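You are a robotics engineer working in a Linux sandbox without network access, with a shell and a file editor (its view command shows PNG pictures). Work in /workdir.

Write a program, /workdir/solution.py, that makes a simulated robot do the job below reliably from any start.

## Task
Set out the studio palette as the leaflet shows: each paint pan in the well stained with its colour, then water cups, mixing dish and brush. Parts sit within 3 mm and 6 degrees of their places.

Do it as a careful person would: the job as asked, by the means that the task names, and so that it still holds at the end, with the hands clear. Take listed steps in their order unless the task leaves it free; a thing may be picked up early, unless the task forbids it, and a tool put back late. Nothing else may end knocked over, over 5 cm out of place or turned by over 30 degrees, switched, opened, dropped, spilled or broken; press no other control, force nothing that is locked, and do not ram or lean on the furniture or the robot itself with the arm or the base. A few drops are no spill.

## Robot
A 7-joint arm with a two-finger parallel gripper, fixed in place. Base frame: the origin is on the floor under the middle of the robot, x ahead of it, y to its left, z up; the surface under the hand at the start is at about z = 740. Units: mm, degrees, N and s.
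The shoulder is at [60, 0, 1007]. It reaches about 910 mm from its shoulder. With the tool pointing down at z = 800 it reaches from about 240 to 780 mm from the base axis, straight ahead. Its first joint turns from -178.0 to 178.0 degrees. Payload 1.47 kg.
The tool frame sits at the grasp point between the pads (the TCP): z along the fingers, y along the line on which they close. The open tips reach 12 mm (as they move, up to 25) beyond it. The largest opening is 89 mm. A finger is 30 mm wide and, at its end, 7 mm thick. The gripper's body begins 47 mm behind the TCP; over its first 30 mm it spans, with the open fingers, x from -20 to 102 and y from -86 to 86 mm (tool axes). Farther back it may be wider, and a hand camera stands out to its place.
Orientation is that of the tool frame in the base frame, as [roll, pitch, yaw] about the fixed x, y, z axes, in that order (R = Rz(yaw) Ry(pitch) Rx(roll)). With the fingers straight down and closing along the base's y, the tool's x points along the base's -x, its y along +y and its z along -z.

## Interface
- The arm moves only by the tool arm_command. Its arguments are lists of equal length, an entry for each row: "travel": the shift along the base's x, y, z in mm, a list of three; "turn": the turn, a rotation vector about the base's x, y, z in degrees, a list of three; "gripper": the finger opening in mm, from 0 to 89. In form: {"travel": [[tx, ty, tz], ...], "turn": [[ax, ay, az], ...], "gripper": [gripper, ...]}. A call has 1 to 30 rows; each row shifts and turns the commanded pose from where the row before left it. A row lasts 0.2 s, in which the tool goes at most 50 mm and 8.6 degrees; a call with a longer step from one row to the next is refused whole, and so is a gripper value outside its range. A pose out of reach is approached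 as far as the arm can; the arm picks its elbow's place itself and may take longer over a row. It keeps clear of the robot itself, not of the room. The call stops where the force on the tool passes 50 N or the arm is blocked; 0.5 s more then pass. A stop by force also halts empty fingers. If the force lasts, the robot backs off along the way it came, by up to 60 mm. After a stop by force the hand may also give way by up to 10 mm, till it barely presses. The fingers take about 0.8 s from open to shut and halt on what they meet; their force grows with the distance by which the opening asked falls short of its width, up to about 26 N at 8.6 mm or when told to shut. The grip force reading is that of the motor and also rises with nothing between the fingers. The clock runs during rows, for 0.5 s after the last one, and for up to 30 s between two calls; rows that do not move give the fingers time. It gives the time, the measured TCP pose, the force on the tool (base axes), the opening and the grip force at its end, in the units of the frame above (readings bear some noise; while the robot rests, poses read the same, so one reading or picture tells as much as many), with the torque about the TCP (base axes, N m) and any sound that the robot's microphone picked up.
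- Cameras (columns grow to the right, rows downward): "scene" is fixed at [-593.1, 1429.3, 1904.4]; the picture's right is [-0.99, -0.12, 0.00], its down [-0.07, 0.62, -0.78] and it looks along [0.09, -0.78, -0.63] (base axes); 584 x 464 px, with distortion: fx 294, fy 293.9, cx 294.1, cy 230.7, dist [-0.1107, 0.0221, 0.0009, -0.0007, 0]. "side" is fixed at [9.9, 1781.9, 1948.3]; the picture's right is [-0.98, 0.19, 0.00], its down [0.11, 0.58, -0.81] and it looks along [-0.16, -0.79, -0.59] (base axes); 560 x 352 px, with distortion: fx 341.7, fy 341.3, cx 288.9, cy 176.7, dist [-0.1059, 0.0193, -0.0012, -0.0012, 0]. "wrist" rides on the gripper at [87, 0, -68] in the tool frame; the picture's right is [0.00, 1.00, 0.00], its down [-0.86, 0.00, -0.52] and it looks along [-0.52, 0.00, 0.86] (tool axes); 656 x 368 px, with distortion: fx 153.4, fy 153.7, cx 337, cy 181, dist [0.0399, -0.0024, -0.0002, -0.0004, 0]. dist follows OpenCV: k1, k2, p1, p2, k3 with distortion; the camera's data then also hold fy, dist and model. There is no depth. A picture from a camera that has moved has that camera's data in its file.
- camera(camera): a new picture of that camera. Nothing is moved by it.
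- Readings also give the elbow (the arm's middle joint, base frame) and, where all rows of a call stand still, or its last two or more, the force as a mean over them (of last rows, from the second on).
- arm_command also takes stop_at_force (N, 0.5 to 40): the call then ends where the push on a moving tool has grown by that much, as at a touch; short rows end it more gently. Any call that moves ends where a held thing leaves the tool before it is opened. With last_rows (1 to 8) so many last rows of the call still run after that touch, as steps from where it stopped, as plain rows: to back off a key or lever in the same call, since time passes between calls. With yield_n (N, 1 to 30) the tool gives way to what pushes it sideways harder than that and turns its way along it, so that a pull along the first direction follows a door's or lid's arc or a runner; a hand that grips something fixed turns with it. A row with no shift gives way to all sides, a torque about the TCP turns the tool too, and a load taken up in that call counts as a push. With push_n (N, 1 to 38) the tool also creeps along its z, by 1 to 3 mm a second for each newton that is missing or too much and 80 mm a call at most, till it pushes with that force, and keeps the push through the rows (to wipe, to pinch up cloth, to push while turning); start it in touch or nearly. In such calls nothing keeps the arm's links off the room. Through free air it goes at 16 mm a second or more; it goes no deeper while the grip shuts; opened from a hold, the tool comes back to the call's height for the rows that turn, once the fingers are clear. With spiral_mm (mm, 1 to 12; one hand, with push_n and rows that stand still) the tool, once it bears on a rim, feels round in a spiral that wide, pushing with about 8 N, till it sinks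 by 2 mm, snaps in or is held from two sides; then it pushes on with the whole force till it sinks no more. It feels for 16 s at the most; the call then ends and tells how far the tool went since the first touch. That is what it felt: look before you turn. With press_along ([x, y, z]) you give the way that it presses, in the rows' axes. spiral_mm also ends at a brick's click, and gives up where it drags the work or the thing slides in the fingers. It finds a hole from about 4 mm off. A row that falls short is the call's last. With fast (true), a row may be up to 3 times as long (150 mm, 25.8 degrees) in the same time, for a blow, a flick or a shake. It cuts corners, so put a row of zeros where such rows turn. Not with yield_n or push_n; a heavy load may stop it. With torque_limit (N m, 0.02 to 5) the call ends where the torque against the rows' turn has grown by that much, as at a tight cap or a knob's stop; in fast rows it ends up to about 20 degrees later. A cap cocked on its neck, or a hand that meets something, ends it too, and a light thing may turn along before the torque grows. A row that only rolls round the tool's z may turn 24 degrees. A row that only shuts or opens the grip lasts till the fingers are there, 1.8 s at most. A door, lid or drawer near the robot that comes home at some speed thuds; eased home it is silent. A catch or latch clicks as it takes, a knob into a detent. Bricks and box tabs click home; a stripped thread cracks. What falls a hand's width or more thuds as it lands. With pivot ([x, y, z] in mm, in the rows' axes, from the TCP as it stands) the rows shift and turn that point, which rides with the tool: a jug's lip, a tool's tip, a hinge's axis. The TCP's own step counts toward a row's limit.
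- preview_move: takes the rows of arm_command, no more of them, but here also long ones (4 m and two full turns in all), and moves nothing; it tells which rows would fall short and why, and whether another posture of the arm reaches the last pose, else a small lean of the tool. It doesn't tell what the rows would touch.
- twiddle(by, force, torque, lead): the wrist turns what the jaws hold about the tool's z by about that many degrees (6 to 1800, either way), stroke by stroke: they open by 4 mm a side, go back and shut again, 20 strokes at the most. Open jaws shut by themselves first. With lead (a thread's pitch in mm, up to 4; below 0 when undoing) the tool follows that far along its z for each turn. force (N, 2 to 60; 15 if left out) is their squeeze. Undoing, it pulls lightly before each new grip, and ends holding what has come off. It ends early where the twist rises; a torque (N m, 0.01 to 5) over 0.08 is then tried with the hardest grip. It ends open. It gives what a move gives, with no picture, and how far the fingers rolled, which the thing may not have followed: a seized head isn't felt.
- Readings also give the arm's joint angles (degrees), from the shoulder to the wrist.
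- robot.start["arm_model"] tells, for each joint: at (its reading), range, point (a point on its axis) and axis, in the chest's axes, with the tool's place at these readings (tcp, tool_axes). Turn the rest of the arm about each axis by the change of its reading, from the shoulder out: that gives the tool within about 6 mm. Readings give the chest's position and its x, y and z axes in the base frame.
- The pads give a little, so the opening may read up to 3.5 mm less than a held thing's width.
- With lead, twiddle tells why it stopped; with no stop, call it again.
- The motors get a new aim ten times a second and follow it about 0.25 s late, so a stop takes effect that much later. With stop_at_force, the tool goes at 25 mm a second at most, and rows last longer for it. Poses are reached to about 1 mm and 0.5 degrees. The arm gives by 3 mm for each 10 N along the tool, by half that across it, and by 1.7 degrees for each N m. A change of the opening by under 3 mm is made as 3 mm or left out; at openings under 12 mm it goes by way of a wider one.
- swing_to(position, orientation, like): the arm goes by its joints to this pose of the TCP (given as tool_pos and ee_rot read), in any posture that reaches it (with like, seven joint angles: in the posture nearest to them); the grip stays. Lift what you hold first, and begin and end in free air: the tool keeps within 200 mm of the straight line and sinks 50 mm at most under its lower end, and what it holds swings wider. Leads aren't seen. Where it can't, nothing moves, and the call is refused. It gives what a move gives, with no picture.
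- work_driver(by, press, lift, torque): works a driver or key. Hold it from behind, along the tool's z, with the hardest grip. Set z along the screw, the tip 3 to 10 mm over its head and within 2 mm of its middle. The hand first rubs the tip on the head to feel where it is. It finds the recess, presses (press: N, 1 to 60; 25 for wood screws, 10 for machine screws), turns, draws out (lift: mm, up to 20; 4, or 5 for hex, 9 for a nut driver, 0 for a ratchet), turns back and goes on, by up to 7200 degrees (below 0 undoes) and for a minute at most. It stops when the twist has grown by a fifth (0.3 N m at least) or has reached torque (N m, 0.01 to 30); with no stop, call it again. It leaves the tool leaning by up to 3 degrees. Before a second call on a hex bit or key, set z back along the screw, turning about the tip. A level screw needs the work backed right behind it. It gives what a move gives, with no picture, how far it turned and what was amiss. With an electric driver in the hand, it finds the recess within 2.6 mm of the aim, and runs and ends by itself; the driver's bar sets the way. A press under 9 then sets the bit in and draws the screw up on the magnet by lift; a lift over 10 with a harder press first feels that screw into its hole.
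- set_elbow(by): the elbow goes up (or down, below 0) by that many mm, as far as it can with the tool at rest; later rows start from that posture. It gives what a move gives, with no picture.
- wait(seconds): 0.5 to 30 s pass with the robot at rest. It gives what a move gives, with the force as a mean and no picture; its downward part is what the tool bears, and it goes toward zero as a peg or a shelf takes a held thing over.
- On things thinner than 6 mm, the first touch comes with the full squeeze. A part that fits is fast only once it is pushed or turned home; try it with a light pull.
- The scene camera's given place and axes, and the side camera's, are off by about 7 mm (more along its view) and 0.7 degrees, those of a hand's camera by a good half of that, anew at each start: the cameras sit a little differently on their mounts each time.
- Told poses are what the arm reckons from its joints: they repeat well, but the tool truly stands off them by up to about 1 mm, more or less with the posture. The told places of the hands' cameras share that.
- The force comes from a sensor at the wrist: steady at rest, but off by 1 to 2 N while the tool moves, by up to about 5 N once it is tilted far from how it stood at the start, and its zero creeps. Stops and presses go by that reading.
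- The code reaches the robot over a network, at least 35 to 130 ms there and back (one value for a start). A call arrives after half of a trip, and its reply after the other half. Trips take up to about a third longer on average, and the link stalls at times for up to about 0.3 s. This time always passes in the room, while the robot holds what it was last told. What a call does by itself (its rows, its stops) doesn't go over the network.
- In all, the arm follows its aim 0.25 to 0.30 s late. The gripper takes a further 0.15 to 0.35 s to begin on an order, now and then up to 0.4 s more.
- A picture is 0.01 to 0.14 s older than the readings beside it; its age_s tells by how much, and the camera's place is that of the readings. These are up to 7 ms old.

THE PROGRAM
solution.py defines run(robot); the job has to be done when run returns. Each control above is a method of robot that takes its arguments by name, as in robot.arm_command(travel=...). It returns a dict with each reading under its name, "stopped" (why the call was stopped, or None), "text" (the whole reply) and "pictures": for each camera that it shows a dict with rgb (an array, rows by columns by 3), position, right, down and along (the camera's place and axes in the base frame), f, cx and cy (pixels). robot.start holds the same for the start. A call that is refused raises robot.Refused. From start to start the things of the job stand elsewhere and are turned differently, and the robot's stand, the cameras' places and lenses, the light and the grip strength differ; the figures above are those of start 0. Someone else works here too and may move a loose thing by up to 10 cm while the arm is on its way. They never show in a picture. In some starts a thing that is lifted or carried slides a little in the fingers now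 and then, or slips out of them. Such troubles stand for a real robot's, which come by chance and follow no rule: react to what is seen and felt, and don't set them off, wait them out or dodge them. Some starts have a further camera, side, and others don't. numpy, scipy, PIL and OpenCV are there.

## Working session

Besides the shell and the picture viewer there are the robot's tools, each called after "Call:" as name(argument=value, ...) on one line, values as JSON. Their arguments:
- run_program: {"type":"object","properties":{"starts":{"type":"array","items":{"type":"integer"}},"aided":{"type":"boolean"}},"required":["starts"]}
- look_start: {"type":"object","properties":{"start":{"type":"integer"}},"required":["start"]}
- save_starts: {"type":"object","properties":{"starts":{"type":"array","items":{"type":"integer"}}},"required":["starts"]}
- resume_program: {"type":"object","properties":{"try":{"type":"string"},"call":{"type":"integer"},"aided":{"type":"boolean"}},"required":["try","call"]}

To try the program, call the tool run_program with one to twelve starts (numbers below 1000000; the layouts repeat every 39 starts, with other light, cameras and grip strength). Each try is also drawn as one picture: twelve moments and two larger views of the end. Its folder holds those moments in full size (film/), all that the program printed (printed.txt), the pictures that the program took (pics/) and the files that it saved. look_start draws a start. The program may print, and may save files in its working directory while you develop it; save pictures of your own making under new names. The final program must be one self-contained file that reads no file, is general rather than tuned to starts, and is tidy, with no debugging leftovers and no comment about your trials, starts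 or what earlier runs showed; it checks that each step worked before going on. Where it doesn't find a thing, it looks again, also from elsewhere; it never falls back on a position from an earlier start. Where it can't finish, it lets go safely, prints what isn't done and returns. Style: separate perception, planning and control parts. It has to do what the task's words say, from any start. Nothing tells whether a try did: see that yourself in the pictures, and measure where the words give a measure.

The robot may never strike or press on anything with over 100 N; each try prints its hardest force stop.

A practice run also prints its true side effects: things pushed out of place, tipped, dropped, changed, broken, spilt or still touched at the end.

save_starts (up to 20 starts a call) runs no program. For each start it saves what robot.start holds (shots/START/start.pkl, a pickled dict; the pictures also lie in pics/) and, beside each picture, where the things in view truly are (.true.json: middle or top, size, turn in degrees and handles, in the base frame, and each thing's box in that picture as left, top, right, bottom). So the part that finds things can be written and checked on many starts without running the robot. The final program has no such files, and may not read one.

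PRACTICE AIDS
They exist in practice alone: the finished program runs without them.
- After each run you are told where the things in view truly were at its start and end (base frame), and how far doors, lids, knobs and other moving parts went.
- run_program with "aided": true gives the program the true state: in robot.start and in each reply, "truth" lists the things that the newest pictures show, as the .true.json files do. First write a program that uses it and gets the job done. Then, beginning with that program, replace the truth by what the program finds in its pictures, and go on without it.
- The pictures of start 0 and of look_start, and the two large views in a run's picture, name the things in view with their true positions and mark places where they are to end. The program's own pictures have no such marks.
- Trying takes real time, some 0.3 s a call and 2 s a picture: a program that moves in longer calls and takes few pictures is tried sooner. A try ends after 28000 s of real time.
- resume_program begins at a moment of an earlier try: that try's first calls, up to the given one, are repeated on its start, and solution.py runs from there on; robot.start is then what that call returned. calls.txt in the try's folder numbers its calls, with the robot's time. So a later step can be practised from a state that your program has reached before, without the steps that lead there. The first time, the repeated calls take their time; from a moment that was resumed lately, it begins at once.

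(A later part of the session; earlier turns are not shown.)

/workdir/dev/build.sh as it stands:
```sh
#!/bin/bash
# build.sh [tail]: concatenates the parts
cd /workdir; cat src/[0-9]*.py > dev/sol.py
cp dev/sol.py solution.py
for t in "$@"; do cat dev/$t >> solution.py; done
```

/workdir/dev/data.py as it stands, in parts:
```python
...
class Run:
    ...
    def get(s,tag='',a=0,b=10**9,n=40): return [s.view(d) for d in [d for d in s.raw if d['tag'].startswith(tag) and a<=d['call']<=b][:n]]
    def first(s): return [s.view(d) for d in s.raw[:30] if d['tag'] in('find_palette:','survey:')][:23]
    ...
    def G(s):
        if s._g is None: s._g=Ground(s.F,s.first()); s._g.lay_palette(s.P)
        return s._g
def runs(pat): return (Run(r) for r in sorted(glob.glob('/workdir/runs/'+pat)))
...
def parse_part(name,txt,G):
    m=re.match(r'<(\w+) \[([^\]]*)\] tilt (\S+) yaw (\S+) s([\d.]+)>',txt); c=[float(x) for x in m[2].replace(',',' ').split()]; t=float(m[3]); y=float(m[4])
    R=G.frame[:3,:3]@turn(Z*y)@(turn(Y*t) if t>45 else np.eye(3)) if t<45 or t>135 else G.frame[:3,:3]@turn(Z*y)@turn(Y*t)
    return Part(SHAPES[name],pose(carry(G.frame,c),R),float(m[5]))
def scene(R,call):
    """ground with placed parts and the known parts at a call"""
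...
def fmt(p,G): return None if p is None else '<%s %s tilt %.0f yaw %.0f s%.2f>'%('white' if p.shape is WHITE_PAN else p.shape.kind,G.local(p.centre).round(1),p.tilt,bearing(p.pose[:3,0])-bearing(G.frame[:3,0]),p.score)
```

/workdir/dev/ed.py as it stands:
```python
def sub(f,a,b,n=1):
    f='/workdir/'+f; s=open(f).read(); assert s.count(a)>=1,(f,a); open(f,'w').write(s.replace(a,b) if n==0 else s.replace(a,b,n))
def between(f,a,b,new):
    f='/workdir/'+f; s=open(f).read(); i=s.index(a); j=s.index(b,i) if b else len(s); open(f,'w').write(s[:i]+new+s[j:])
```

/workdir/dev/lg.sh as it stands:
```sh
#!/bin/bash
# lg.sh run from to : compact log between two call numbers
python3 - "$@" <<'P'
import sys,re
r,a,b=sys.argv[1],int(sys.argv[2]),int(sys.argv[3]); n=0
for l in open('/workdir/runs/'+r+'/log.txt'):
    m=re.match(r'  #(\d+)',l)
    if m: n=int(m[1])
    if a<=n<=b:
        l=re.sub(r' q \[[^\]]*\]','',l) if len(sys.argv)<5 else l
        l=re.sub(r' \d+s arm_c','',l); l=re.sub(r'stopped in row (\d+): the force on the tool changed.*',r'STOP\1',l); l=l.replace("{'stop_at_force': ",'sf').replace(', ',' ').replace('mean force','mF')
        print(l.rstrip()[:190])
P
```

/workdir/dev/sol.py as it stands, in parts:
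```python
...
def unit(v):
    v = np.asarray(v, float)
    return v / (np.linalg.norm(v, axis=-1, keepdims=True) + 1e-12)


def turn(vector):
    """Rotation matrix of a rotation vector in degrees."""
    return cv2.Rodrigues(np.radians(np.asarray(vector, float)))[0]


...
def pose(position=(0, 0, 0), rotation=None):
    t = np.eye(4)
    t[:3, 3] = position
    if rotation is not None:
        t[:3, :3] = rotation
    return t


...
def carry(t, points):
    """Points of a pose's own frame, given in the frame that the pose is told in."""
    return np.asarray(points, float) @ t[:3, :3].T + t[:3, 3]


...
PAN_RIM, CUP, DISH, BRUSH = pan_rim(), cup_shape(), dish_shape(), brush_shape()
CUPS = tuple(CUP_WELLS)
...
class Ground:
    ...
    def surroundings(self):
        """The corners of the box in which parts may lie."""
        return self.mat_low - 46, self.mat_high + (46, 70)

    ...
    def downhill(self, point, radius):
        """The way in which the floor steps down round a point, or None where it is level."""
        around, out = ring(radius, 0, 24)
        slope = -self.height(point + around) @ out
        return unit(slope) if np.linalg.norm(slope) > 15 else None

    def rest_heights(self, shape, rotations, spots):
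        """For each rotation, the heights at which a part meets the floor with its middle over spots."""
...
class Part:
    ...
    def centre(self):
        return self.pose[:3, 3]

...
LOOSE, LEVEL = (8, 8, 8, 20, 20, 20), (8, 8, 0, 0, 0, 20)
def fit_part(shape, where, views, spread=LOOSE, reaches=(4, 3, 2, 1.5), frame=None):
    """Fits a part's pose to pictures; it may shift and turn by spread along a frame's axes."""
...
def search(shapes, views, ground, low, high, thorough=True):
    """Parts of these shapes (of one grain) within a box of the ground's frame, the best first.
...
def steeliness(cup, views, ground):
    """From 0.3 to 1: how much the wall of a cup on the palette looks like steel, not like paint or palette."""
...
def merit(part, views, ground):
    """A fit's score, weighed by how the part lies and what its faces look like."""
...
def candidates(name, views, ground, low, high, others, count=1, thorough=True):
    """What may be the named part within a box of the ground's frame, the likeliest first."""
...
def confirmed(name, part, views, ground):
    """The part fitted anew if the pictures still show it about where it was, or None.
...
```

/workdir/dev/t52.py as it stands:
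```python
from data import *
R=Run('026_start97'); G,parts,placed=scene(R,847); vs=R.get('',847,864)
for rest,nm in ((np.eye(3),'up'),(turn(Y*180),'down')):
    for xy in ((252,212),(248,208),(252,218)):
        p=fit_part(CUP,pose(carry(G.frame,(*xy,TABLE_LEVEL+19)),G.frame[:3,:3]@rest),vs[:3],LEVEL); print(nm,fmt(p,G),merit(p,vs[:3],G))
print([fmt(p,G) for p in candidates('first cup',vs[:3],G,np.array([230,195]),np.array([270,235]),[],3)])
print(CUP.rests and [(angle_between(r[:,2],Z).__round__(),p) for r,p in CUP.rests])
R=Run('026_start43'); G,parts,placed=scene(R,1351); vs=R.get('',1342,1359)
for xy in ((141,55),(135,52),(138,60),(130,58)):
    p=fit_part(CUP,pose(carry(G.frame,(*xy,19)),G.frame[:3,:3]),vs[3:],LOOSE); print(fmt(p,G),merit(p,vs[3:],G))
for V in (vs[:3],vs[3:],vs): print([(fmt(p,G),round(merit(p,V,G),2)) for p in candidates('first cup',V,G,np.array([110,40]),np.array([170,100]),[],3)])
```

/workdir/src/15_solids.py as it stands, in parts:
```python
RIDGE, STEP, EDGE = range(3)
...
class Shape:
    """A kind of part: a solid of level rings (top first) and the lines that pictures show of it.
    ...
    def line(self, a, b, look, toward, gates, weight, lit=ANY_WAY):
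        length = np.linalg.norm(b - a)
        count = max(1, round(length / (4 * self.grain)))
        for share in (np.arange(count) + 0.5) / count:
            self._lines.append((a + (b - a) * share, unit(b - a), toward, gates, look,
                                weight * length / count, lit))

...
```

View /workdir/view/a.png

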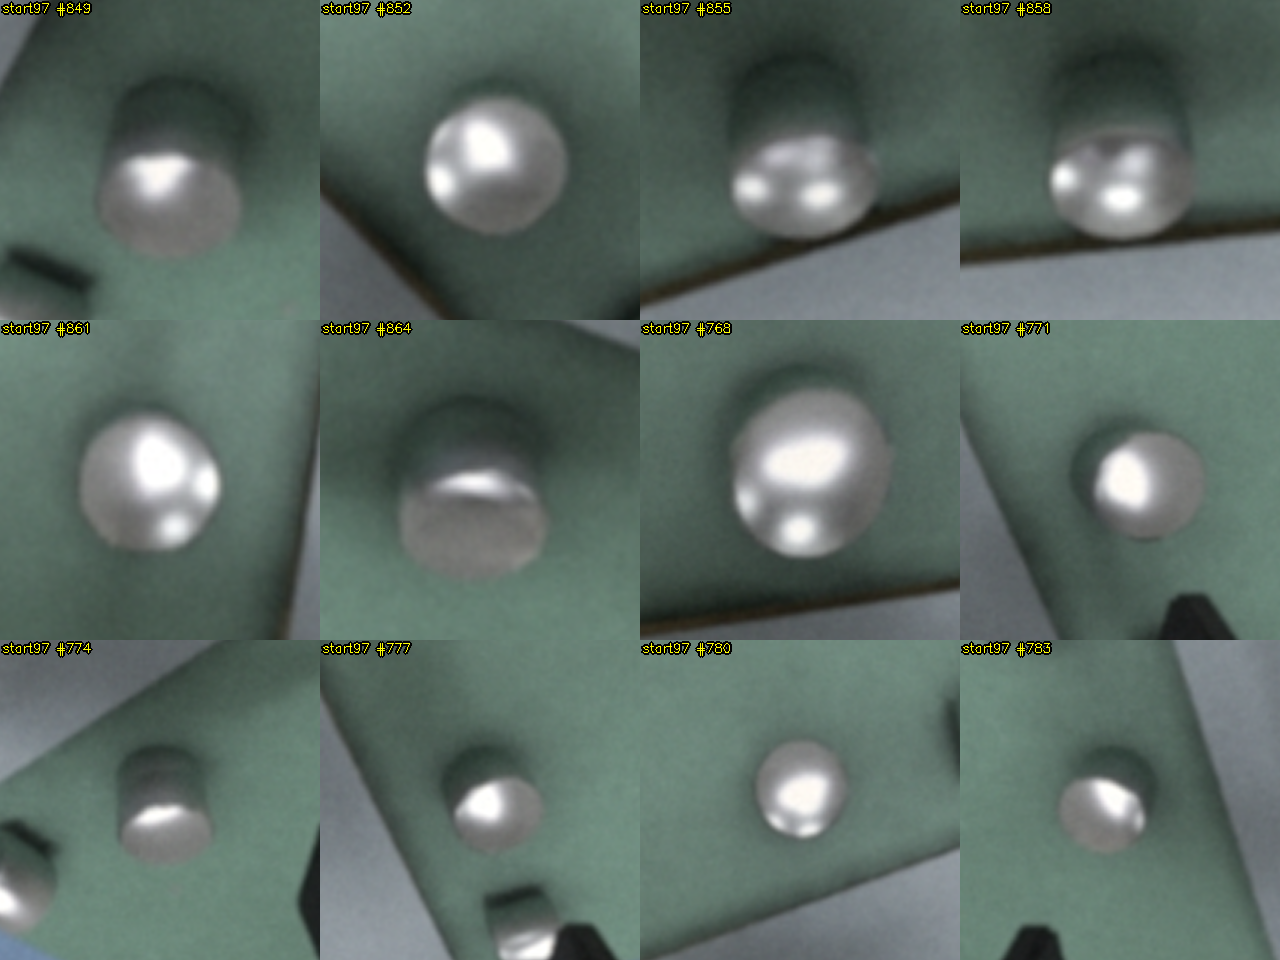

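```bash
cd /workdir; cat src/10_shapes.py src/15_solids.py
```

```text
# =============================================================================
# The things, as the leaflet shows them
# =============================================================================

# The palette's frame lies in its top face: x to the right, y toward the back row.
TABLE_GUESS = 740.0
PALETTE_LOW, PALETTE_HIGH = np.array([-153.0, -132.0]), np.array([153.0, 103.0])
MAT_LEVEL, TABLE_LEVEL, WELL_DEPTH = -13.0, -24.0, 7.0
PLAY = 0.7
TALLEST = 300.0
MAT_GREY = 130.0

PAN_SIZE = np.array([26.0, 38.0, 16.0])
CUP_RADIUS, CUP_HEIGHT = 19.0, 34.0
DISH_SIZE = np.array([116.0, 80.0, 30.0])
TAB_SIZE = np.array([7.0, 42.0, 14.0])

# The pan wells in the leaflet's order: x, y, turn and the colour of each.
PAN_WELLS = {
    "grey": (92, 72, 0, (111, 116, 126)),
    "black": (46, 72, 0, (45, 46, 48)),
    "blue": (0, 72, 0, (41, 57, 158)),
    "teal": (-46, 72, 0, (34, 132, 137)),
    "green": (-92, 72, 0, (50, 108, 45)),
    "white": (-122, 23, 90, (199, 201, 202)),
    "beige": (-122, -23, 90, (177, 156, 125)),
    "purple": (122, -23, 90, (79, 42, 115)),
    "brown": (122, 23, 90, (80, 54, 42)),
    "yellow": (-92, -72, 0, (197, 185, 32)),
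    "gold": (-46, -72, 0, (155, 113, 36)),
    "orange": (0, -72, 0, (187, 94, 27)),
    "red": (46, -72, 0, (161, 32, 31)),
    "pink": (92, -72, 0, (181, 86, 128)),
}
CUP_WELLS = {"first cup": (64.0, 24.0), "second cup": (64.0, -24.0)}
DISH_WELL = (-30.0, 0.0)
BRUSH_RADIUS, CRADLE_HEIGHT = 5.4, 9.6
FORK_X, FORK_Y, FORK_SADDLE, FORK_TOP = 28.0, -114.7, 5.5, 15.0


def ring(radius, z, count):
    """Points of a level circle and their outward directions."""
    a = np.linspace(0, 2 * np.pi, count, endpoint=False)
    out = np.c_[np.cos(a), np.sin(a), np.zeros(count)]
    return out * radius + Z * z, out


def frame_line(width, length, z, spacing, share=0.8):
    """Points on the sides of a level rectangle and their outward directions."""
    points, out = [], []
    for across, along, half, run in ((X, Y, width / 2, length), (Y, X, length / 2, width)):
        steps = np.linspace(-0.5, 0.5, max(2, round(run * share / spacing) + 1)) * run * share
        for side in (-1, 1):
            points += [across * side * half + along * s + Z * z for s in steps]
            out += [across * side] * len(steps)
    return np.array(points), np.array(out)


def palette_edges():
    """The edges of the palette's top face: points, the way to their bright side and whose well they bound."""
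    edges = {}
    for name, (x, y, angle, _) in PAN_WELLS.items():
        width, length = (PAN_SIZE[1::-1] if angle else PAN_SIZE[:2]) + 2 * PLAY
        points, out = frame_line(width, length, 0, 6, 0.7)
        edges[name] = (points + (x, y, 0), out)
    for name, (x, y) in CUP_WELLS.items():
        points, out = ring(CUP_RADIUS + PLAY, 0, 20)
        edges[name] = (points + (x, y, 0), out)
    points, out = frame_line(*(DISH_SIZE[:2] + 2 * PLAY), 0, 6, 0.9)
    edges["mixing dish"] = (points + (*DISH_WELL, 0), out)
    points, out = frame_line(*(PALETTE_HIGH - PALETTE_LOW), 0, 7, 0.85)
    edges["palette"] = (points + (*(PALETTE_HIGH + PALETTE_LOW) / 2, 0), -out)
    points, bright = (np.vstack(column) for column in zip(*edges.values()))
    return points, bright, np.repeat(list(edges), [len(out) for _, out in edges.values()])


# The hand, in the tool's frame.
CAMERA_PLACE = np.array([87.0, 0.0, -68.0])
CAMERA_AXIS = unit([-0.52, 0.0, 0.86])
OPEN = 89.0


def tip_reach(opening):
    """How far the fingertips stand beyond the TCP; they swing on an arc."""
    return float(np.sqrt(52.0 ** 2 - (opening / 2 - 10.0) ** 2) - 26.6)


RIDGE, STEP, EDGE = range(3)
ANY_WAY = (0.0, 0.0, 0.0, -1.0)


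def box_ring(width, length, z):
    return np.array([(x * width / 2, y * length / 2, z)
                     for x, y in ((1, -1), (1, 1), (-1, 1), (-1, -1))])


def round_rings(profile, count):
    return [ring(radius, z, count)[0] for radius, z in profile]


class Shape:
    """A kind of part: a solid of level rings (top first) and the lines that pictures show of it.

    A line is a bright RIDGE, a STEP toward a paler side, or just an EDGE.  It
    shows when the camera is on the side of both its gates and when the first
    three numbers of "lit", a direction, point upward by more than the fourth.
    The rests are the ways in which the part may lie, each with its period of turn.
    """

    def __init__(self, kind, rings, rests, grain):
        self.kind, self.rests, self.grain = kind, rests, grain
        self.rings = np.array(rings, float)
        self.is_round = self.rings.shape[1] > 4
        self.radius = float(np.linalg.norm(self.rings, axis=2).max())
        self.ahead = np.roll(self.rings, -1, 1)
        walls = unit(np.cross(self.rings[1:] - self.rings[:-1], (self.ahead - self.rings)[:-1]))
        cap = np.broadcast_to(Z, walls[:1].shape)
        self.faces = np.concatenate([cap, walls, -cap])
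        self.skin = self._skin()
        self.pieces = [self.skin]
        self.half = np.abs(self.skin).max(0)
        self._lines = []

    def _skin(self):
        """Points all over the solid's wall."""
        points = []
        for upper, lower in zip(self.rings, self.rings[1:]):
            for share in np.linspace(0, 1, int(abs(upper[0, 2] - lower[0, 2]) / 7) + 2):
                level = upper + (lower - upper) * share
                for a, b in zip(level, np.roll(level, -1, 0)):
                    points += list(np.linspace(a, b, int(np.linalg.norm(b - a) / 7) + 1, endpoint=False))
        return np.unique(np.round(points, 2), axis=0)

    def ring_edges(self, level):
        """The edges of a ring: both ends, the face above and the face below."""
        return zip(self.rings[level], self.ahead[level], self.faces[level], self.faces[level + 1])

    def wall_edges(self, level):
        """The edges that run down from a ring: both ends and both faces."""
        faces = self.faces[level + 1]
        return zip(self.rings[level], self.rings[level + 1], np.roll(faces, 1, 0), faces)

    def line(self, a, b, look, toward, gates, weight, lit=ANY_WAY):
        length = np.linalg.norm(b - a)
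        count = max(1, round(length / (4 * self.grain)))
        for share in (np.arange(count) + 0.5) / count:
            self._lines.append((a + (b - a) * share, unit(b - a), toward, gates, look,
                                weight * length / count, lit))

    def outline(self, edges, look, weight, inward=False, lit=None):
        """Lines where edges bound the part's picture; lit is the least rise of the face seen."""
        for a, b, one, other in edges:
            for seen, unseen in ((one, other), (other, one)):
                self.line(a, b, look, (one + other) * (-1 if inward else 1), (seen, -unseen), weight,
                          ANY_WAY if lit is None else (*seen, lit))

    def creases(self, edges, weight):
        """Lines between two faces in sight, of which the upper one is paler."""
        for a, b, one, other in edges:
            for upper, lower in ((one, other), (other, one)):
                self.line(a, b, STEP, upper - lower, (upper, lower), weight, (*unit(upper - lower), 0.2))

    def rim(self, inward, downward, weight, lit=ANY_WAY):
        """A bright line round the top, which reaches so far onto the top and down the wall."""
        for a, b, _, out in self.ring_edges(0):
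            for top, wall in ((1, 1), (1, -1), (-1, 1))[:3 if downward else 2]:
                middle = -(out * inward * (top > 0) + Z * downward * (wall > 0)) / 2
                self.line(a + middle, b + middle, RIDGE, out + Z, (top * Z, wall * out), weight, lit)

    def band(self, level, z, paler, weight, lit=None):
        """A step round the wall below a ring, paler upward (1) or downward (-1)."""
        upper, lower = self.rings[level], self.rings[level + 1]
        points = upper + (lower - upper) * (z - upper[0, 2]) / (lower[0, 2] - upper[0, 2])
        for a, b, out in zip(points, np.roll(points, -1, 0), self.faces[level + 1]):
            self.line(a, b, STEP, paler * Z, (out, out), weight, ANY_WAY if lit is None else (*out, lit))

    def finished(self):
        (self.points, self.along, self.toward, self.gates, self.looks, self.weights,
         self.lit) = (np.array(column) for column in zip(*self._lines))
        return self

    def weights_from(self, eyes, ups):
        """How much each line counts from eyes, with ups pointing up; both in the shape's frame."""
        shown = ups @ self.lit[:, :3].T > self.lit[:, 3]
        for gate in (self.gates[:, 0], self.gates[:, 1]):
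            shown &= eyes @ gate.T > (gate * self.points).sum(1)
        return self.weights * shown * np.sqrt(np.abs(1 - (unit(eyes) @ self.along.T) ** 2))


def pan_solid():
    width, length, height = PAN_SIZE
    rings = [box_ring(width, length, height / 2), box_ring(width, length, 3 - height / 2),
             box_ring(width - 3.6, length - 3.6, -height / 2)]
    rests = [(np.eye(3), 180), (turn(Y * 90), 360), (turn(Y * 59), 360),
             (turn(X * 90), 360), (turn(Y * 180), 180)]
    return Shape("pan", rings, rests, 1.25)


def pan_shape(paint):
    """Deep paint sets off a pan's white rim; any paint but white shows as a band on its walls."""
    shape = pan_solid()
    upper = [*shape.ring_edges(0), *shape.wall_edges(0)]
    lower = [*shape.wall_edges(1), *shape.ring_edges(1), *shape.ring_edges(2)]
    if paint == "white":
        shape.outline(upper, STEP, 1.0, True, 0.35)
        shape.outline(upper, EDGE, 0.15)
    else:
        shape.band(0, -1.5, -1, 0.8)
        shape.outline(shape.wall_edges(0), EDGE, 0.5)
        for a, b, _, out in shape.ring_edges(0):
            shape.line(a - Z, b - Z, STEP, Z, (out, out), 0.8, (*-Z, 0.7))
    if paint == "deep":
        shape.rim(1.5, 1.2, 1.0, (*Z, -0.7))
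    else:
        shape.creases(upper, 1.0)
    if paint == "pale":
        shape.outline(shape.ring_edges(0), EDGE, 1.0)
    shape.outline(lower, STEP, 0.8, True, 0.35)
    shape.creases([*shape.wall_edges(1), *shape.ring_edges(2)], 0.6)
    shape.outline(lower, EDGE, 0.15)
    return shape.finished()


def pan_rim():
    shape = pan_solid()
    shape.rim(1.5, 1.2, 1.0)
    return shape.finished()


def cup_shape():
    """Polished steel: a standing cup shows only its rim, a lying one its ends and dark mouth."""
    top = CUP_HEIGHT / 2
    rings = round_rings([(CUP_RADIUS, top), (CUP_RADIUS, 3 - top), (CUP_RADIUS - 1.8, -top)], 24)
    shape = Shape("cup", rings, [(np.eye(3), 0), (turn(Y * 90), 360)], 1.25)
    shape.rim(1.2, 0.0, 1.0, (*Z, 0.5))
    for a, b, _, out in shape.ring_edges(0):
        shape.line(a, b, STEP, -Z, (-Z, out), 1.0, (*unit(out - Z * 0.5), 0.5))
        shape.line(a - 1.2 * out, b - 1.2 * out, STEP, out, (Z, Z), 0.8)
    for a, b, bevel, _ in shape.ring_edges(2):
        out = unit(bevel * (1, 1, 0))
        shape.line(a, b, STEP, Z, (bevel, bevel), 1.0, (*unit(out - Z * 0.3), 0.5))
    for a, b, one, other in shape.wall_edges(0):
        for gates in ((one, -other), (-one, other)):
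            shape.line(a, b, EDGE, one, gates, 0.25, (*-Z, -0.5))
    return shape.finished()


def dish_shape():
    length, width, height = DISH_SIZE
    rings = [box_ring(length, width, height / 2 - TAB_SIZE[2]), box_ring(length, width, -height / 2)]
    shape = Shape("dish", rings, [(np.eye(3), 180)], 2.2)
    shape.rim(2.5, 0.0, 1.0)
    tab = box_ring(*TAB_SIZE[:2], height / 2)
    for a, b in zip(tab, np.roll(tab, -1, 0)):
        shape.line(a, b, EDGE, np.cross(b - a, Z), (Z, Z), 0.6)
    shape.pieces.append(np.vstack([tab, tab - Z * TAB_SIZE[2]]))
    return shape.finished()


def brush_shape():
    """The brush lies along its z, the bristles at the lower end."""
    profile = [(2.8, 85), (BRUSH_RADIUS, 35), (BRUSH_RADIUS, -36), (4.8, -61.5), (4.8, -72), (1.0, -85)]
    shape = Shape("brush", round_rings(profile, 12), [(turn(Y * 90), 360)], 1.7)
    shape.outline([*shape.wall_edges(0), *shape.wall_edges(1)], STEP, 1.0)
    shape.outline([*shape.wall_edges(3), *shape.wall_edges(4)], STEP, 1.5)
    shape.outline(shape.ring_edges(0), STEP, 4.0)
    shape.band(1, -36, -1, 4.0, 0.3)
    shape.band(2, -61.5, 1, 4.0, 0.3)
    return shape.finished()


PAINTED_PAN, PALE_PAN, WHITE_PAN = pan_shape("deep"), pan_shape("pale"), pan_shape("white")
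PAN_RIM, CUP, DISH, BRUSH = pan_rim(), cup_shape(), dish_shape(), brush_shape()
CUPS = tuple(CUP_WELLS)
SHAPES = {name: {"white": WHITE_PAN, "beige": PALE_PAN}.get(name, PAINTED_PAN) for name in PAN_WELLS}
SHAPES.update({CUPS[0]: CUP, CUPS[1]: CUP, "mixing dish": DISH, "brush": BRUSH})

# Where each part belongs, in the palette's frame and in the order of the work.
HOMES = {name: pose((x, y, PAN_SIZE[2] / 2 - WELL_DEPTH), turn(Z * angle))
         for name, (x, y, angle, _) in PAN_WELLS.items()}
HOMES.update({name: pose((*well, CUP_HEIGHT / 2 - WELL_DEPTH)) for name, well in CUP_WELLS.items()})
HOMES["mixing dish"] = pose((*DISH_WELL, DISH_SIZE[2] / 2 - WELL_DEPTH))
HOMES["brush"] = pose((0.5, FORK_Y, FORK_SADDLE + BRUSH_RADIUS), turn(Y * 90))
STAGES = (tuple(PAN_WELLS), CUPS, ("mixing dish",), ("brush",))
```

```bash
cd /workdir; cat src/40_kinematics.py; dev/lg.sh 026_start43 108 132 | grep -v "off \|palette_nearby\|lay_palette\|shot" | cut -c1-170 | head -40
```

```text
# =============================================================================
# Planning: postures and paths
# =============================================================================


class Kinematics:
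    """The arm's chain, from the model that the robot gives at the start."""

    def __init__(self, start):
        model = start["arm_model"]
        chest = pose(start["chest position"], np.array(start["chest axes"], float).T)
        self.zero = np.array(model["at"], float)
        self.limits = np.array(model["range"], float)
        self.points = carry(chest, model["point"])
        self.axes = unit(np.array(model["axis"], float) @ chest[:3, :3].T)
        self.tool = pose(carry(chest, model["tcp"]), reading_pose(start)[:3, :3])
        self.shoulder = self.points[1]

    def forward(self, joints):
        """The tool's pose and how it changes with each joint (per degree)."""
        chain, points, axes = np.eye(4), [], []
        for point, axis, angle in zip(self.points, self.axes, joints - self.zero):
            points.append(chain[:3, :3] @ point + chain[:3, 3])
            axes.append(chain[:3, :3] @ axis)
            rotation = turn(axis * angle)
            chain = chain @ pose(point - rotation @ point, rotation)
        tool, axes = chain @ self.tool, np.array(axes)
        return tool, np.vstack([np.radians(np.cross(axes, tool[:3, 3] - points)).T / 5, axes.T])

    def azimuth(self, point):
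        return bearing(point - self.shoulder)

    def spin(self, tool):
        """How far the camera's side is turned from pointing away from the robot."""
        outward = self.azimuth(tool[:3, 3])
        upright = Rotation.align_vectors([-Z], [tool[:3, 2]])[0].as_matrix()
        return wrap(bearing(upright @ tool[:3, 0]) - outward)

    def posture(self, tool, bend=15.0):
        """Elbow-up joint angles for a tool pose, well inside all limits, or None.

        The wrist is bent by so much at least, for a straight one may spin round to its stops.
        """
        wrist = tool[:3, 3] - 247 * tool[:3, 2]
        if not 130 < np.linalg.norm((wrist - self.shoulder)[:2]) < 730:
            return None
        joints = np.array([self.azimuth(wrist), 15, 0, 100, 0, 60, -self.spin(tool)], float)
        for _ in range(40):
            now, slope = self.forward(joints)
            error = np.r_[(tool[:3, 3] - now[:3, 3]) / 5,
                          np.degrees(cv2.Rodrigues(tool[:3, :3] @ now[:3, :3].T)[0].ravel())]
            if np.abs(error).max() < 0.1:
                joints[6] = wrap(joints[6])
                inside = (joints > self.limits[:, 0] + 10) & (joints < self.limits[:, 1] - 10)
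                easy = joints[3] > 38 and abs(joints[4]) < 105 and joints[5] > bend
                return joints if inside.all() and easy else None
            slope[:, 2] = 0
            change = slope.T @ np.linalg.solve(slope @ slope.T + 0.002 * np.eye(6), error)
            joints = joints + change * min(1.0, 25 / np.abs(change).max())
        return None

    def freedom(self, joints):
        """How far the joints are from their limits; below 1 the posture is cramped."""
        room = np.minimum(joints - self.limits[:, 0], self.limits[:, 1] - joints)
        return float((room / (35, 15, 35, 5, 25, 15, 8)).min())

    def glide(self, start, end, joints):
        """Poses along a straight way, the wrist rolling the way that its joint allows."""
        first = -joints[6] + wrap(self.spin(start) + joints[6])
        roll = first - self.spin(end)
        unrolled = end[:3, :3] @ turn(-Z * roll)
        swing = turn_vector(unrolled @ start[:3, :3].T)
        shift = end[:3, 3] - start[:3, 3]
        total = swing + roll * start[:3, 2]
        count = int(max(np.linalg.norm(shift) / 44, np.linalg.norm(total) / 7.5)) + 1
        return [pose(start[:3, 3] + shift * s, turn(swing * s) @ start[:3, :3] @ turn(Z * roll * s))
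                for s in np.arange(1, count + 1) / count]


def reading_pose(reading):
    return pose(reading["tool_pos"],
                Rotation.from_euler("xyz", reading["ee_rot"], degrees=True).as_matrix())


def between(start, end, step=44.0):
    """Poses along the straight way between two nearby poses."""
    shift, swing = end[:3, 3] - start[:3, 3], turn_vector(end[:3, :3] @ start[:3, :3].T)
    count = int(max(np.linalg.norm(shift) / step, np.linalg.norm(swing) / 7.5)) + 1
    return [pose(start[:3, 3] + shift * s, turn(swing * s) @ start[:3, :3])
            for s in np.arange(1, count + 1) / count]


def nearest_on(path, tool):
    """The pose on a path of straight pieces that is nearest to the tool."""
    a, b = min(zip(path, path[1:]), key=lambda ends: np.linalg.norm((ends[0] + ends[1] - 2 * tool)[:3, 3]))
    way = unit(b[:3, 3] - a[:3, 3])
    return shifted(b, way * ((tool - b)[:3, 3] @ way))


def hand_boxes(opening):
    """Boxes round the hand: both fingers, the body, the camera and the wrist."""
    half, tip = opening / 2, tip_reach(opening)
    return [((-15, half, tip - 40), (15, half + 9, tip)),
            ((-15, -half - 9, tip - 40), (15, -half, tip)),
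            ((-20, -half - 24, -47), (20, half + 24, tip - 38)),
            ((-22, -half - 42, -77), (22, half + 42, -47)),
            ((20, -48, -90), (102, 48, -47)),
            ((-42, -62, -150), (42, 62, -77)),
            ((-52, -52, -290), (52, 52, -150))]


@functools.lru_cache(maxsize=None)
def hand_points(opening):
    """Points on the hand's surface; close together on the fingers."""
    points = []
    for index, (low, high) in enumerate(hand_boxes(opening)):
        spacing = (4, 4, 10, 12, 12, 20, 25)[index]
        lines = [np.linspace(a, b, int(abs(b - a) / spacing) + 2) for a, b in zip(low, high)]
        grid = np.stack(np.meshgrid(*lines), -1).reshape(-1, 3)
        points.append(grid[((grid == low) | (grid == high)).any(1)])
    return np.vstack(points)


def lowest_point(tool, opening):
    """The height of the hand's lowest point."""
    return (hand_points(round(opening)) @ tool[2, :3]).min() + tool[2, 3]


def backed(tool, by):
    """A tool pose drawn back along the fingers."""
    return shifted(tool, -by * tool[:3, 2])


def viewpoint(target, distance, heading, lean, floor):
    """The tool's pose from which the camera faces a point, the hand above a floor."""
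    axes = hand_axes(heading, lean)
    sight = axes @ CAMERA_AXIS
    tool = pose(target - sight * distance - axes @ CAMERA_PLACE, axes)
    short = max(0.0, floor - lowest_point(tool, OPEN))
    return shifted(tool, sight * short / sight[2])


  #108 1  [517.7 -62.0 824.9] [179.9 0.1 89.9] F [0.4 -0.3 0.1] w 46.8 0.1
<<< put_home None
<<<< sits_right True grey [<pan [92.5 72.2 1.0] tilt 0 yaw -1 s0.43>] [0.6 0.  0.6]
<<< is_home True
<< bring_home True
< set_out None
> set_out [black] #109 600s
>> bring_home [black] #109 600s
<<< clear_the_way False
>>> seek [black <pan [-170.9 -205.4 -11.0] tilt 90 yaw -82 s0.65>] #109 600s
>>>> look_closely [black <pan [-170.9 -205.4 -11.0] tilt 90 yaw -82 s0.65>] #109 600s
  #111 12  [252.9 199.0 815.5] [-179.7 -3.8 172.3] F [-0.2 -0.2 0.1] w 88.8 0.0
  #114 8  [255.3 178.2 818.7] [-179.9 -19.8 122.0] F [-0.4 -0.1 0.1] w 88.8 0.0
  #117 15  [241.8 202.1 816.2] [179.8 8.1 22.2] F [0.0 -0.1 0.1] w 88.8 0.0
<<<<< confirmed <pan [-170.2 -205.4 -11.0] tilt 90 yaw -82 s0.60> best <pan [-170.2 -205.4 -11.0] tilt 90 yaw -82 s0.60>
<<<< look_closely [<pan [-170.2 -205.4 -11.0] tilt 90 yaw -82 s0.60> [V V V]]
<<< seek [<pan [-170.2 -205.4 -11.0] tilt 90 yaw -82 s0.60> [V V V]]
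<<< is_home False
>>> pick [black <pan [-170.2 -205.4 -11.0] tilt 90 yaw -82 s0.60> [V V V]] #118 612s
  #120 13  [240.6 201.5 813.4] [-179.8 -0.1 97.9] F [0.7 0.1 0.0] w 24.8 0.2
>>>> take [<pan [-170.2 -205.3 -11.0] tilt 90 yaw 100 s0.67> [-26.4 0.0 0.0] 16.00] #121 618s
  #122 1  [240.6 201.7 807.2] [-179.8 -0.1 98.3] F [0.0 0.0 0.3] w 24.8 0.1
  #123 8 sf4} [240.0 201.5 779.1] [-179.8 -0.1 98.3] F [0.1 0.2 0.1] w 24.8 0.0
  #124 1  [240.0 201.5 779.2] [-179.8 -0.1 98.4] F [0.2 0.2 0.2] w 16.5 27.9 mF: [0.14 0.14 0.16]
  #125 3  [240.2 201.2 800.1] [-179.8 -0.2 98.3] F [-0.2 0.2 -0.2] w 16.5 28.0
<<<< take None [-0.7 0.0 26.1]
<<< pick <plan 0.6 w16+9 tz[1.0 0.0 0.0] stage lean 0>
>>> set_down [black [325.6 340.5 790.3]] #125 623s
  #127 2  [262.1 236.3 841.4] [-179.6 0.1 99.0] F [0.3 0.0 -0.5] w 16.5 27.6
  #128 3  [324.5 341.0 841.4] [-179.9 -0.2 102.0] F [0.1 -0.1 -0.3] w 26.0 0.0 heard: thud thud
  #129 1  [324.5 341.0 841.4] [-179.9 -0.2 102.0] F [0.1 -0.2 -0.2] w 4.5 0.1 mF: [0.07 -0.14 -0.21]
FORCED DROP black [-311. -121.   77.]
!!! set_down TROUBLE the arm was stopped on its way
!! bring_home TROUBLE the arm was stopped on its way
>> free_the_hand [black] #129 628s
  #130 1  [324.5 341.0 841.4] [-179.9 -0.2 102.0] F [0.0 -0.1 -0.2] w 25.2 0.1 mF: [0.07 -0.13 -0.23]
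  #131 3  [324.9 340.5 853.3] [-180.0 -0.2 102.0] F [0.2 0.0 0.0] w 25.5 0.1
  #132 1  [325.6 341.1 875.3] [-179.9 -0.2 102.0] F [0.3 -0.1 -0.1] w 25.5 0.1
<< free_the_hand None
>> bring_home [black] #132 632s
```

```bash
cd /workdir/dev; export OMP_NUM_THREADS=1; cat > t53.py <<'E'
from data import *
R=Run('026_start43'); G,parts,placed=scene(R,1351); vs=R.get('',1342,1359)
p=fit_part(CUP,pose(carry(G.frame,(130,58,19)),G.frame[:3,:3]),vs[3:],LOOSE); p=fit_part(CUP,p.pose,vs); print(fmt(p,G),merit(p,vs,G),G.frame[:3,:3].T@p.pose[:3,2],steeliness(p,vs,G), G.rest_heights(CUP,p.pose[None,:3,:3],p.centre[None])-p.centre[2], G.downhill(p.centre,37))
for V in (vs[:3],vs[3:],vs):
    print([(fmt(p,G),round(merit(p,V,G),2)) for p in search([CUP],V,G,np.array([115,35]),np.array([147,67]))[:6]])
E
python3 t53.py; ./lg.sh 026_start43 1428 1470 | grep "confirmed\|candid\|pick\|take\|put_home\|bring" | cut -c1-160
```

```text
<cup [130.8  48.6  22.9] tilt 24 yaw 0 s0.37> 0.3684772283488911 [-0.00741778  0.40262913  0.91533314] 1.0 [[-0.42610679]] [ 0.23578564 -0.97180509  0.        ]
[('<cup [130.6  48.4  23. ] tilt 23 yaw 92 s0.37>', np.float64(0.37)), ('<cup [116.1  42.8  31. ] tilt 104 yaw 41 s0.17>', np.float64(0.11))]
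[('<cup [130.8  48.7  22.9] tilt 24 yaw 91 s0.37>', np.float64(0.37)), ('<cup [130.9  48.3  23.3] tilt 72 yaw 259 s0.21>', np.float64(0.13))]
[('<cup [130.9  48.5  22.9] tilt 24 yaw 92 s0.37>', np.float64(0.37)), ('<cup [126.1  40.5  29.4] tilt 69 yaw 68 s0.25>', np.float64(0.14)), ('<cup [120.1  38.2  30.8] tilt 103 yaw 80 s0.18>', np.float64(0.1))]
  #1428 shot 382 pick:second cup
!!! pick TROUBLE the part has moved
!! bring_home TROUBLE the part has moved
>> bring_home [second cup] #1428 3455s
<<<<< confirmed None best <cup [141.5 77.3 20.1] tilt 81 yaw 236 s0.30>
<<<<< candidates [<cup [135.5 69.3 19.0] tilt 90 yaw 270 s0.17>]
<<<<< confirmed None best <cup [135.5 69.5 19.0] tilt 90 yaw 90 s0.09>
<<<< candidates [<cup [130.8 48.0 21.8] tilt 24 yaw 91 s0.45> <cup [92.7 34.3 40.7] tilt 78 yaw 262 s0.23> <cup [14.1 73.9 28.2] tilt 80 yaw 183 s0.34>]
<<<<< confirmed <cup [131.3 48.5 21.4] tilt 23 yaw 91 s0.41> best <cup [131.3 48.5 21.4] tilt 23 yaw 91 s0.41>
>>> pick [second cup <cup [131.3 48.5 21.4] tilt 23 yaw 91 s0.41> [V V V]] #1464 3496s
  #1467 shot 395 pick:second cup
>>>> take [<cup [130.9 48.2 21.4] tilt 23 yaw 91 s0.47> [-6.9 0.0 25.7] 38.00] #1467 3501s
```

```bash
cd /workdir/dev; cp -r ../src ../src_026; python3 - <<'E'
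from ed import *
# inverted cup
sub('src/15_solids.py', '''    """Polished steel: a standing cup shows only its rim, a lying one its ends and dark mouth."""''',
 '''    """Polished steel: a standing cup shows only its rim, a lying one its ends, an overturned one its pale foot."""''')
sub('src/15_solids.py', '''    shape = Shape("cup", rings, [(np.eye(3), 0), (turn(Y * 90), 360)], 1.25)''',
 '''    shape = Shape("cup", rings, [(np.eye(3), 0), (turn(Y * 90), 360), (turn(Y * 180), 0)], 1.25)''')
sub('src/15_solids.py', '''        shape.line(a, b, STEP, Z, (bevel, bevel), 1.0, (*unit(out - Z * 0.3), 0.5))
''', '''        shape.line(a, b, STEP, Z, (bevel, bevel), 1.0, (*unit(out - Z * 0.3), 0.5))
        shape.line(a + out, b + out, STEP, -out, (-Z, -Z), 1.0, (*-Z, 0.9))
''')
E
./build.sh; export OMP_NUM_THREADS=1; python3 t52.py | head -8; sed -n 1,30p t51.py
```

```text
up <cup [253.1 212.7  -5. ] tilt 0 yaw 0 s0.04> 0.04326158802329124
up <cup [248.8 209.8  -5. ] tilt 0 yaw -0 s0.03> 0.03028511262746883
up <cup [253.2 214.6  -5. ] tilt 0 yaw 0 s0.04> 0.04244078269807141
down <cup [250.6 219.5  -5. ] tilt 180 yaw 181 s0.40> 0.3609823321222607
down <cup [248.4 209.3  -5. ] tilt 180 yaw 179 s0.09> 0.08316767626295174
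down <cup [250.5 219.8  -5. ] tilt 180 yaw 181 s0.40> 0.36308356978852374
['<cup [251.  219.2  -7. ] tilt 180 yaw -88 s0.42>']
[(0, 0), (90, 360), (180, 0)]
from data import *
st=pickle.load(open(glob.glob('/workdir/shots/*/start.pkl')[0],'rb')); K=Kinematics(st)
R=Run('021_start137'); G,parts,placed=scene(R,470); vs=R.get('',463,471); others=[p for n,p in parts.items() if n!='second cup']
loc=np.array((413,127.)); p=candidates('second cup',vs,G,loc-10,loc+10,[])[0]; p=Part(p.shape,levelled(p),p.score); print(fmt(p,G),(p.pose[:3,2]@G.frame[:3,:3]).round(2))
snags=[]
for i in range(7):
    t0=time.time(); pl=next(Planner(K,Room(G,others),snags).plans('second cup',p),None)
    if pl is None: print(None); break
    tool=p.pose@pl.grip; aim=carry(tool,Z*tip_reach(pl.width))
    print(round(pl.cost,1),G.local(aim).round(1),pl.slack,pl.grip[:3,2].round(2),'rel lean %.0f'%angle_between(pl.release[:3,2],-Z),'%.1fs'%(time.time()-t0))
    snags.append(Snag(aim,tool[:3,1],lowest_point(backed(tool,11),47)))
```

```bash
cd /workdir/dev; export OMP_NUM_THREADS=1; cat > t54.py <<'E'
from data import *
import sys
for R in runs(sys.argv[1]):
    G,parts,placed=scene(R,100); vs=R.first(); lo,hi=G.surroundings()
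    others=[p for n,p in parts.items() if n not in CUPS]; cups=[p for n,p in parts.items() if n in CUPS]
    c=candidates(CUPS[0],vs,G,lo,hi,others,6,False)
    txt=' '.join('%s%.2f/%.0f'%('*' if any(np.linalg.norm(p.centre-q.centre)<15 for q in cups) else '',p.score,p.tilt) for p in c)
    # close looks that were confirmed
    n=0; out=[]; last=[]
    for l in open(R.dir+'/log.txt'):
        m=re.match(r'  #(\d+)( shot)?',l)
        if m:
            n=int(m[1])
            if m[2]: last.append(n)
        if 'look_closely [' in l and l[0]=='>': last=[]
        m=re.match(r'<+ confirmed (<cup [^>]*>|None) best (<cup [^>]*>)',l)
        if m and last:
            V=R.get('',last[-min(3,len(last))],last[-1]); old=parse_part(CUPS[0],m[2],G)
            if old.tilt>8: continue
            new=confirmed(CUPS[0],old,V,G)
            if (new is None)!=(m[1]=='None') or (new and abs(new.tilt-old.tilt)>20): out.append('#%d %s -> %s'%(n,m[1],fmt(new,G)))
    print(R.name,txt,out,flush=True)
E
(timeout 560 python3 t54.py '02[12]*' > o1.txt 2>&1 & timeout 560 python3 t54.py '01[79]*' > o2.txt 2>&1; wait); cat o1.txt o2.txt | cut -c1-250
```

```text
021_start120 *0.38/0 *0.35/30 0.25/35 0.23/60 0.21/67 0.19/90 ['#87 <cup [383.1, 103.2, -0.5] tilt 30 yaw 48 s0.44> -> <cup [384.1 103.8  -1.8] tilt 24 yaw 51 s0.39>', '#493 <cup [383.2, 103.1, -0.4] tilt 30 yaw 48 s0.42> -> <cup [383.9 103.8  -1.5] 
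021_start121 *0.36/0 *0.33/90 0.29/34 0.30/60 0.20/59 0.26/67 ['#548 None -> <cup [223.8  60.    4. ] tilt 0 yaw 1 s0.52>']
021_start122 *0.32/90 *0.31/90 0.28/35 0.22/35 0.24/104 0.22/118 []
021_start126 *0.48/0 *0.44/90 0.23/32 0.21/77 0.22/61 0.16/32 []
021_start133 *0.49/0 *0.40/90 0.27/90 0.28/63 0.15/35 0.29/37 ['#541 None -> <cup [220.4 -59.4   4. ] tilt 0 yaw 0 s0.56>']
021_start135 *0.50/25 *0.40/0 0.22/60 0.39/55 0.22/79 0.28/122 ['#81 <cup [322.5, -196.2, -0.4] tilt 26 yaw 42 s0.40> -> None', '#548 <cup [322.4, -196.0, -1.1] tilt 25 yaw 43 s0.45> -> <cup [ 322.4 -195.9   -1.2] tilt 24 yaw 40 s0.46>']
021_start136 *0.28/90 *0.25/90 0.15/33 0.31/58 0.21/126 0.20/64 []
021_start137 *0.62/0 *0.42/90 0.23/90 0.22/60 0.21/42 0.25/96 []
022_start162 *0.51/0 *0.30/90 0.25/32 0.33/57 0.15/49 0.25/99 []
022_start164 *0.56/0 *0.35/0 0.23/90 0.21/91 0.20/74 0.16/40 []
022_start168 *0.47/0 *0.44/0 0.27/71 0.19/64 0.23/90 0.19/30 []
022_start170 *0.44/0 *0.38/0 0.21/90 0.34/58 0.29/51 0.19/110 []
022_start177 *0.62/0 *0.49/0 0.28/33 0.28/35 0.26/79 0.21/62 []
022_start178 *0.29/0 0.24/34 0.23/63 0.36/55 *0.24/180 0.30/57 []
022_start181 *0.59/0 *0.33/0 0.28/34 0.20/90 0.18/46 0.22/104 []
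022_start193 0.44/0 0.47/27 0.25/35 0.25/61 0.22/26 0.20/58 ['#87 <cup [198.8, 184.6, -0.8] tilt 27 yaw 42 s0.51> -> None', '#204 <cup [198.8, 184.6, -0.7] tilt 27 yaw 42 s0.48> -> None', '#627 <cup [199.1, 184.8, -1.2] tilt 27 yaw 42 s0.48> -> None'
017_start27 *0.41/0 *0.32/0 0.21/99 0.21/98 0.17/66 0.19/90 []
017_start28 *0.41/0 *0.39/0 0.39/59 0.19/90 0.19/38 0.15/90 []
017_start29 *0.50/0 *0.42/90 0.49/52 0.14/90 0.24/64 0.20/30 []
017_start30 *0.40/0 *0.33/0 0.27/90 0.22/79 0.22/104 0.21/90 []
017_start31 *0.57/0 *0.39/0 0.27/63 0.40/34 0.26/34 0.18/105 []
017_start33 *0.43/0 *0.38/0 0.16/44 0.30/60 0.10/58 0.24/106 []
017_start34 *0.47/0 *0.34/0 0.40/46 0.24/90 0.23/49 0.19/90 []
017_start35 *0.50/0 *0.41/0 0.40/56 0.23/44 0.21/33 0.20/112 []
019_start36 *0.45/0 *0.41/0 0.23/108 0.13/51 0.20/104 0.19/31 []
019_start38 *0.44/0 *0.37/0 0.33/56 0.22/90 0.20/108 0.19/46 []
019_start40 0.46/0 0.46/0 0.50/57 0.23/61 0.29/61 0.18/33 []
019_start50 *0.42/0 *0.34/0 0.20/107 0.19/107 0.21/127 0.19/76 ['#78 <cup [313.3, 151.2, 4.0] tilt 0 yaw 45 s0.25> -> None', '#536 None -> <cup [314.  151.3   4. ] tilt 0 yaw 45 s0.26>', '#662 <cup [314.0, 151.4, 4.0] tilt 0 yaw 45 s0.28> -> None', '
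019_start54 *0.45/0 *0.45/0 0.34/51 0.28/64 0.26/34 0.21/29 []
019_start56 *0.36/0 *0.36/0 0.22/90 0.23/27 0.22/81 0.21/105 []
019_start58 *0.37/90 *0.28/90 0.18/63 0.20/33 0.17/62 0.21/120 ['#618 None -> <cup [230.1  52.8   4. ] tilt 0 yaw 66 s0.48>', '#718 None -> <cup [245.7  39.3   4. ] tilt 0 yaw 63 s0.43>']
019_start71 *0.55/0 *0.54/0 0.26/97 0.24/25 0.23/90 0.22/31 []
```

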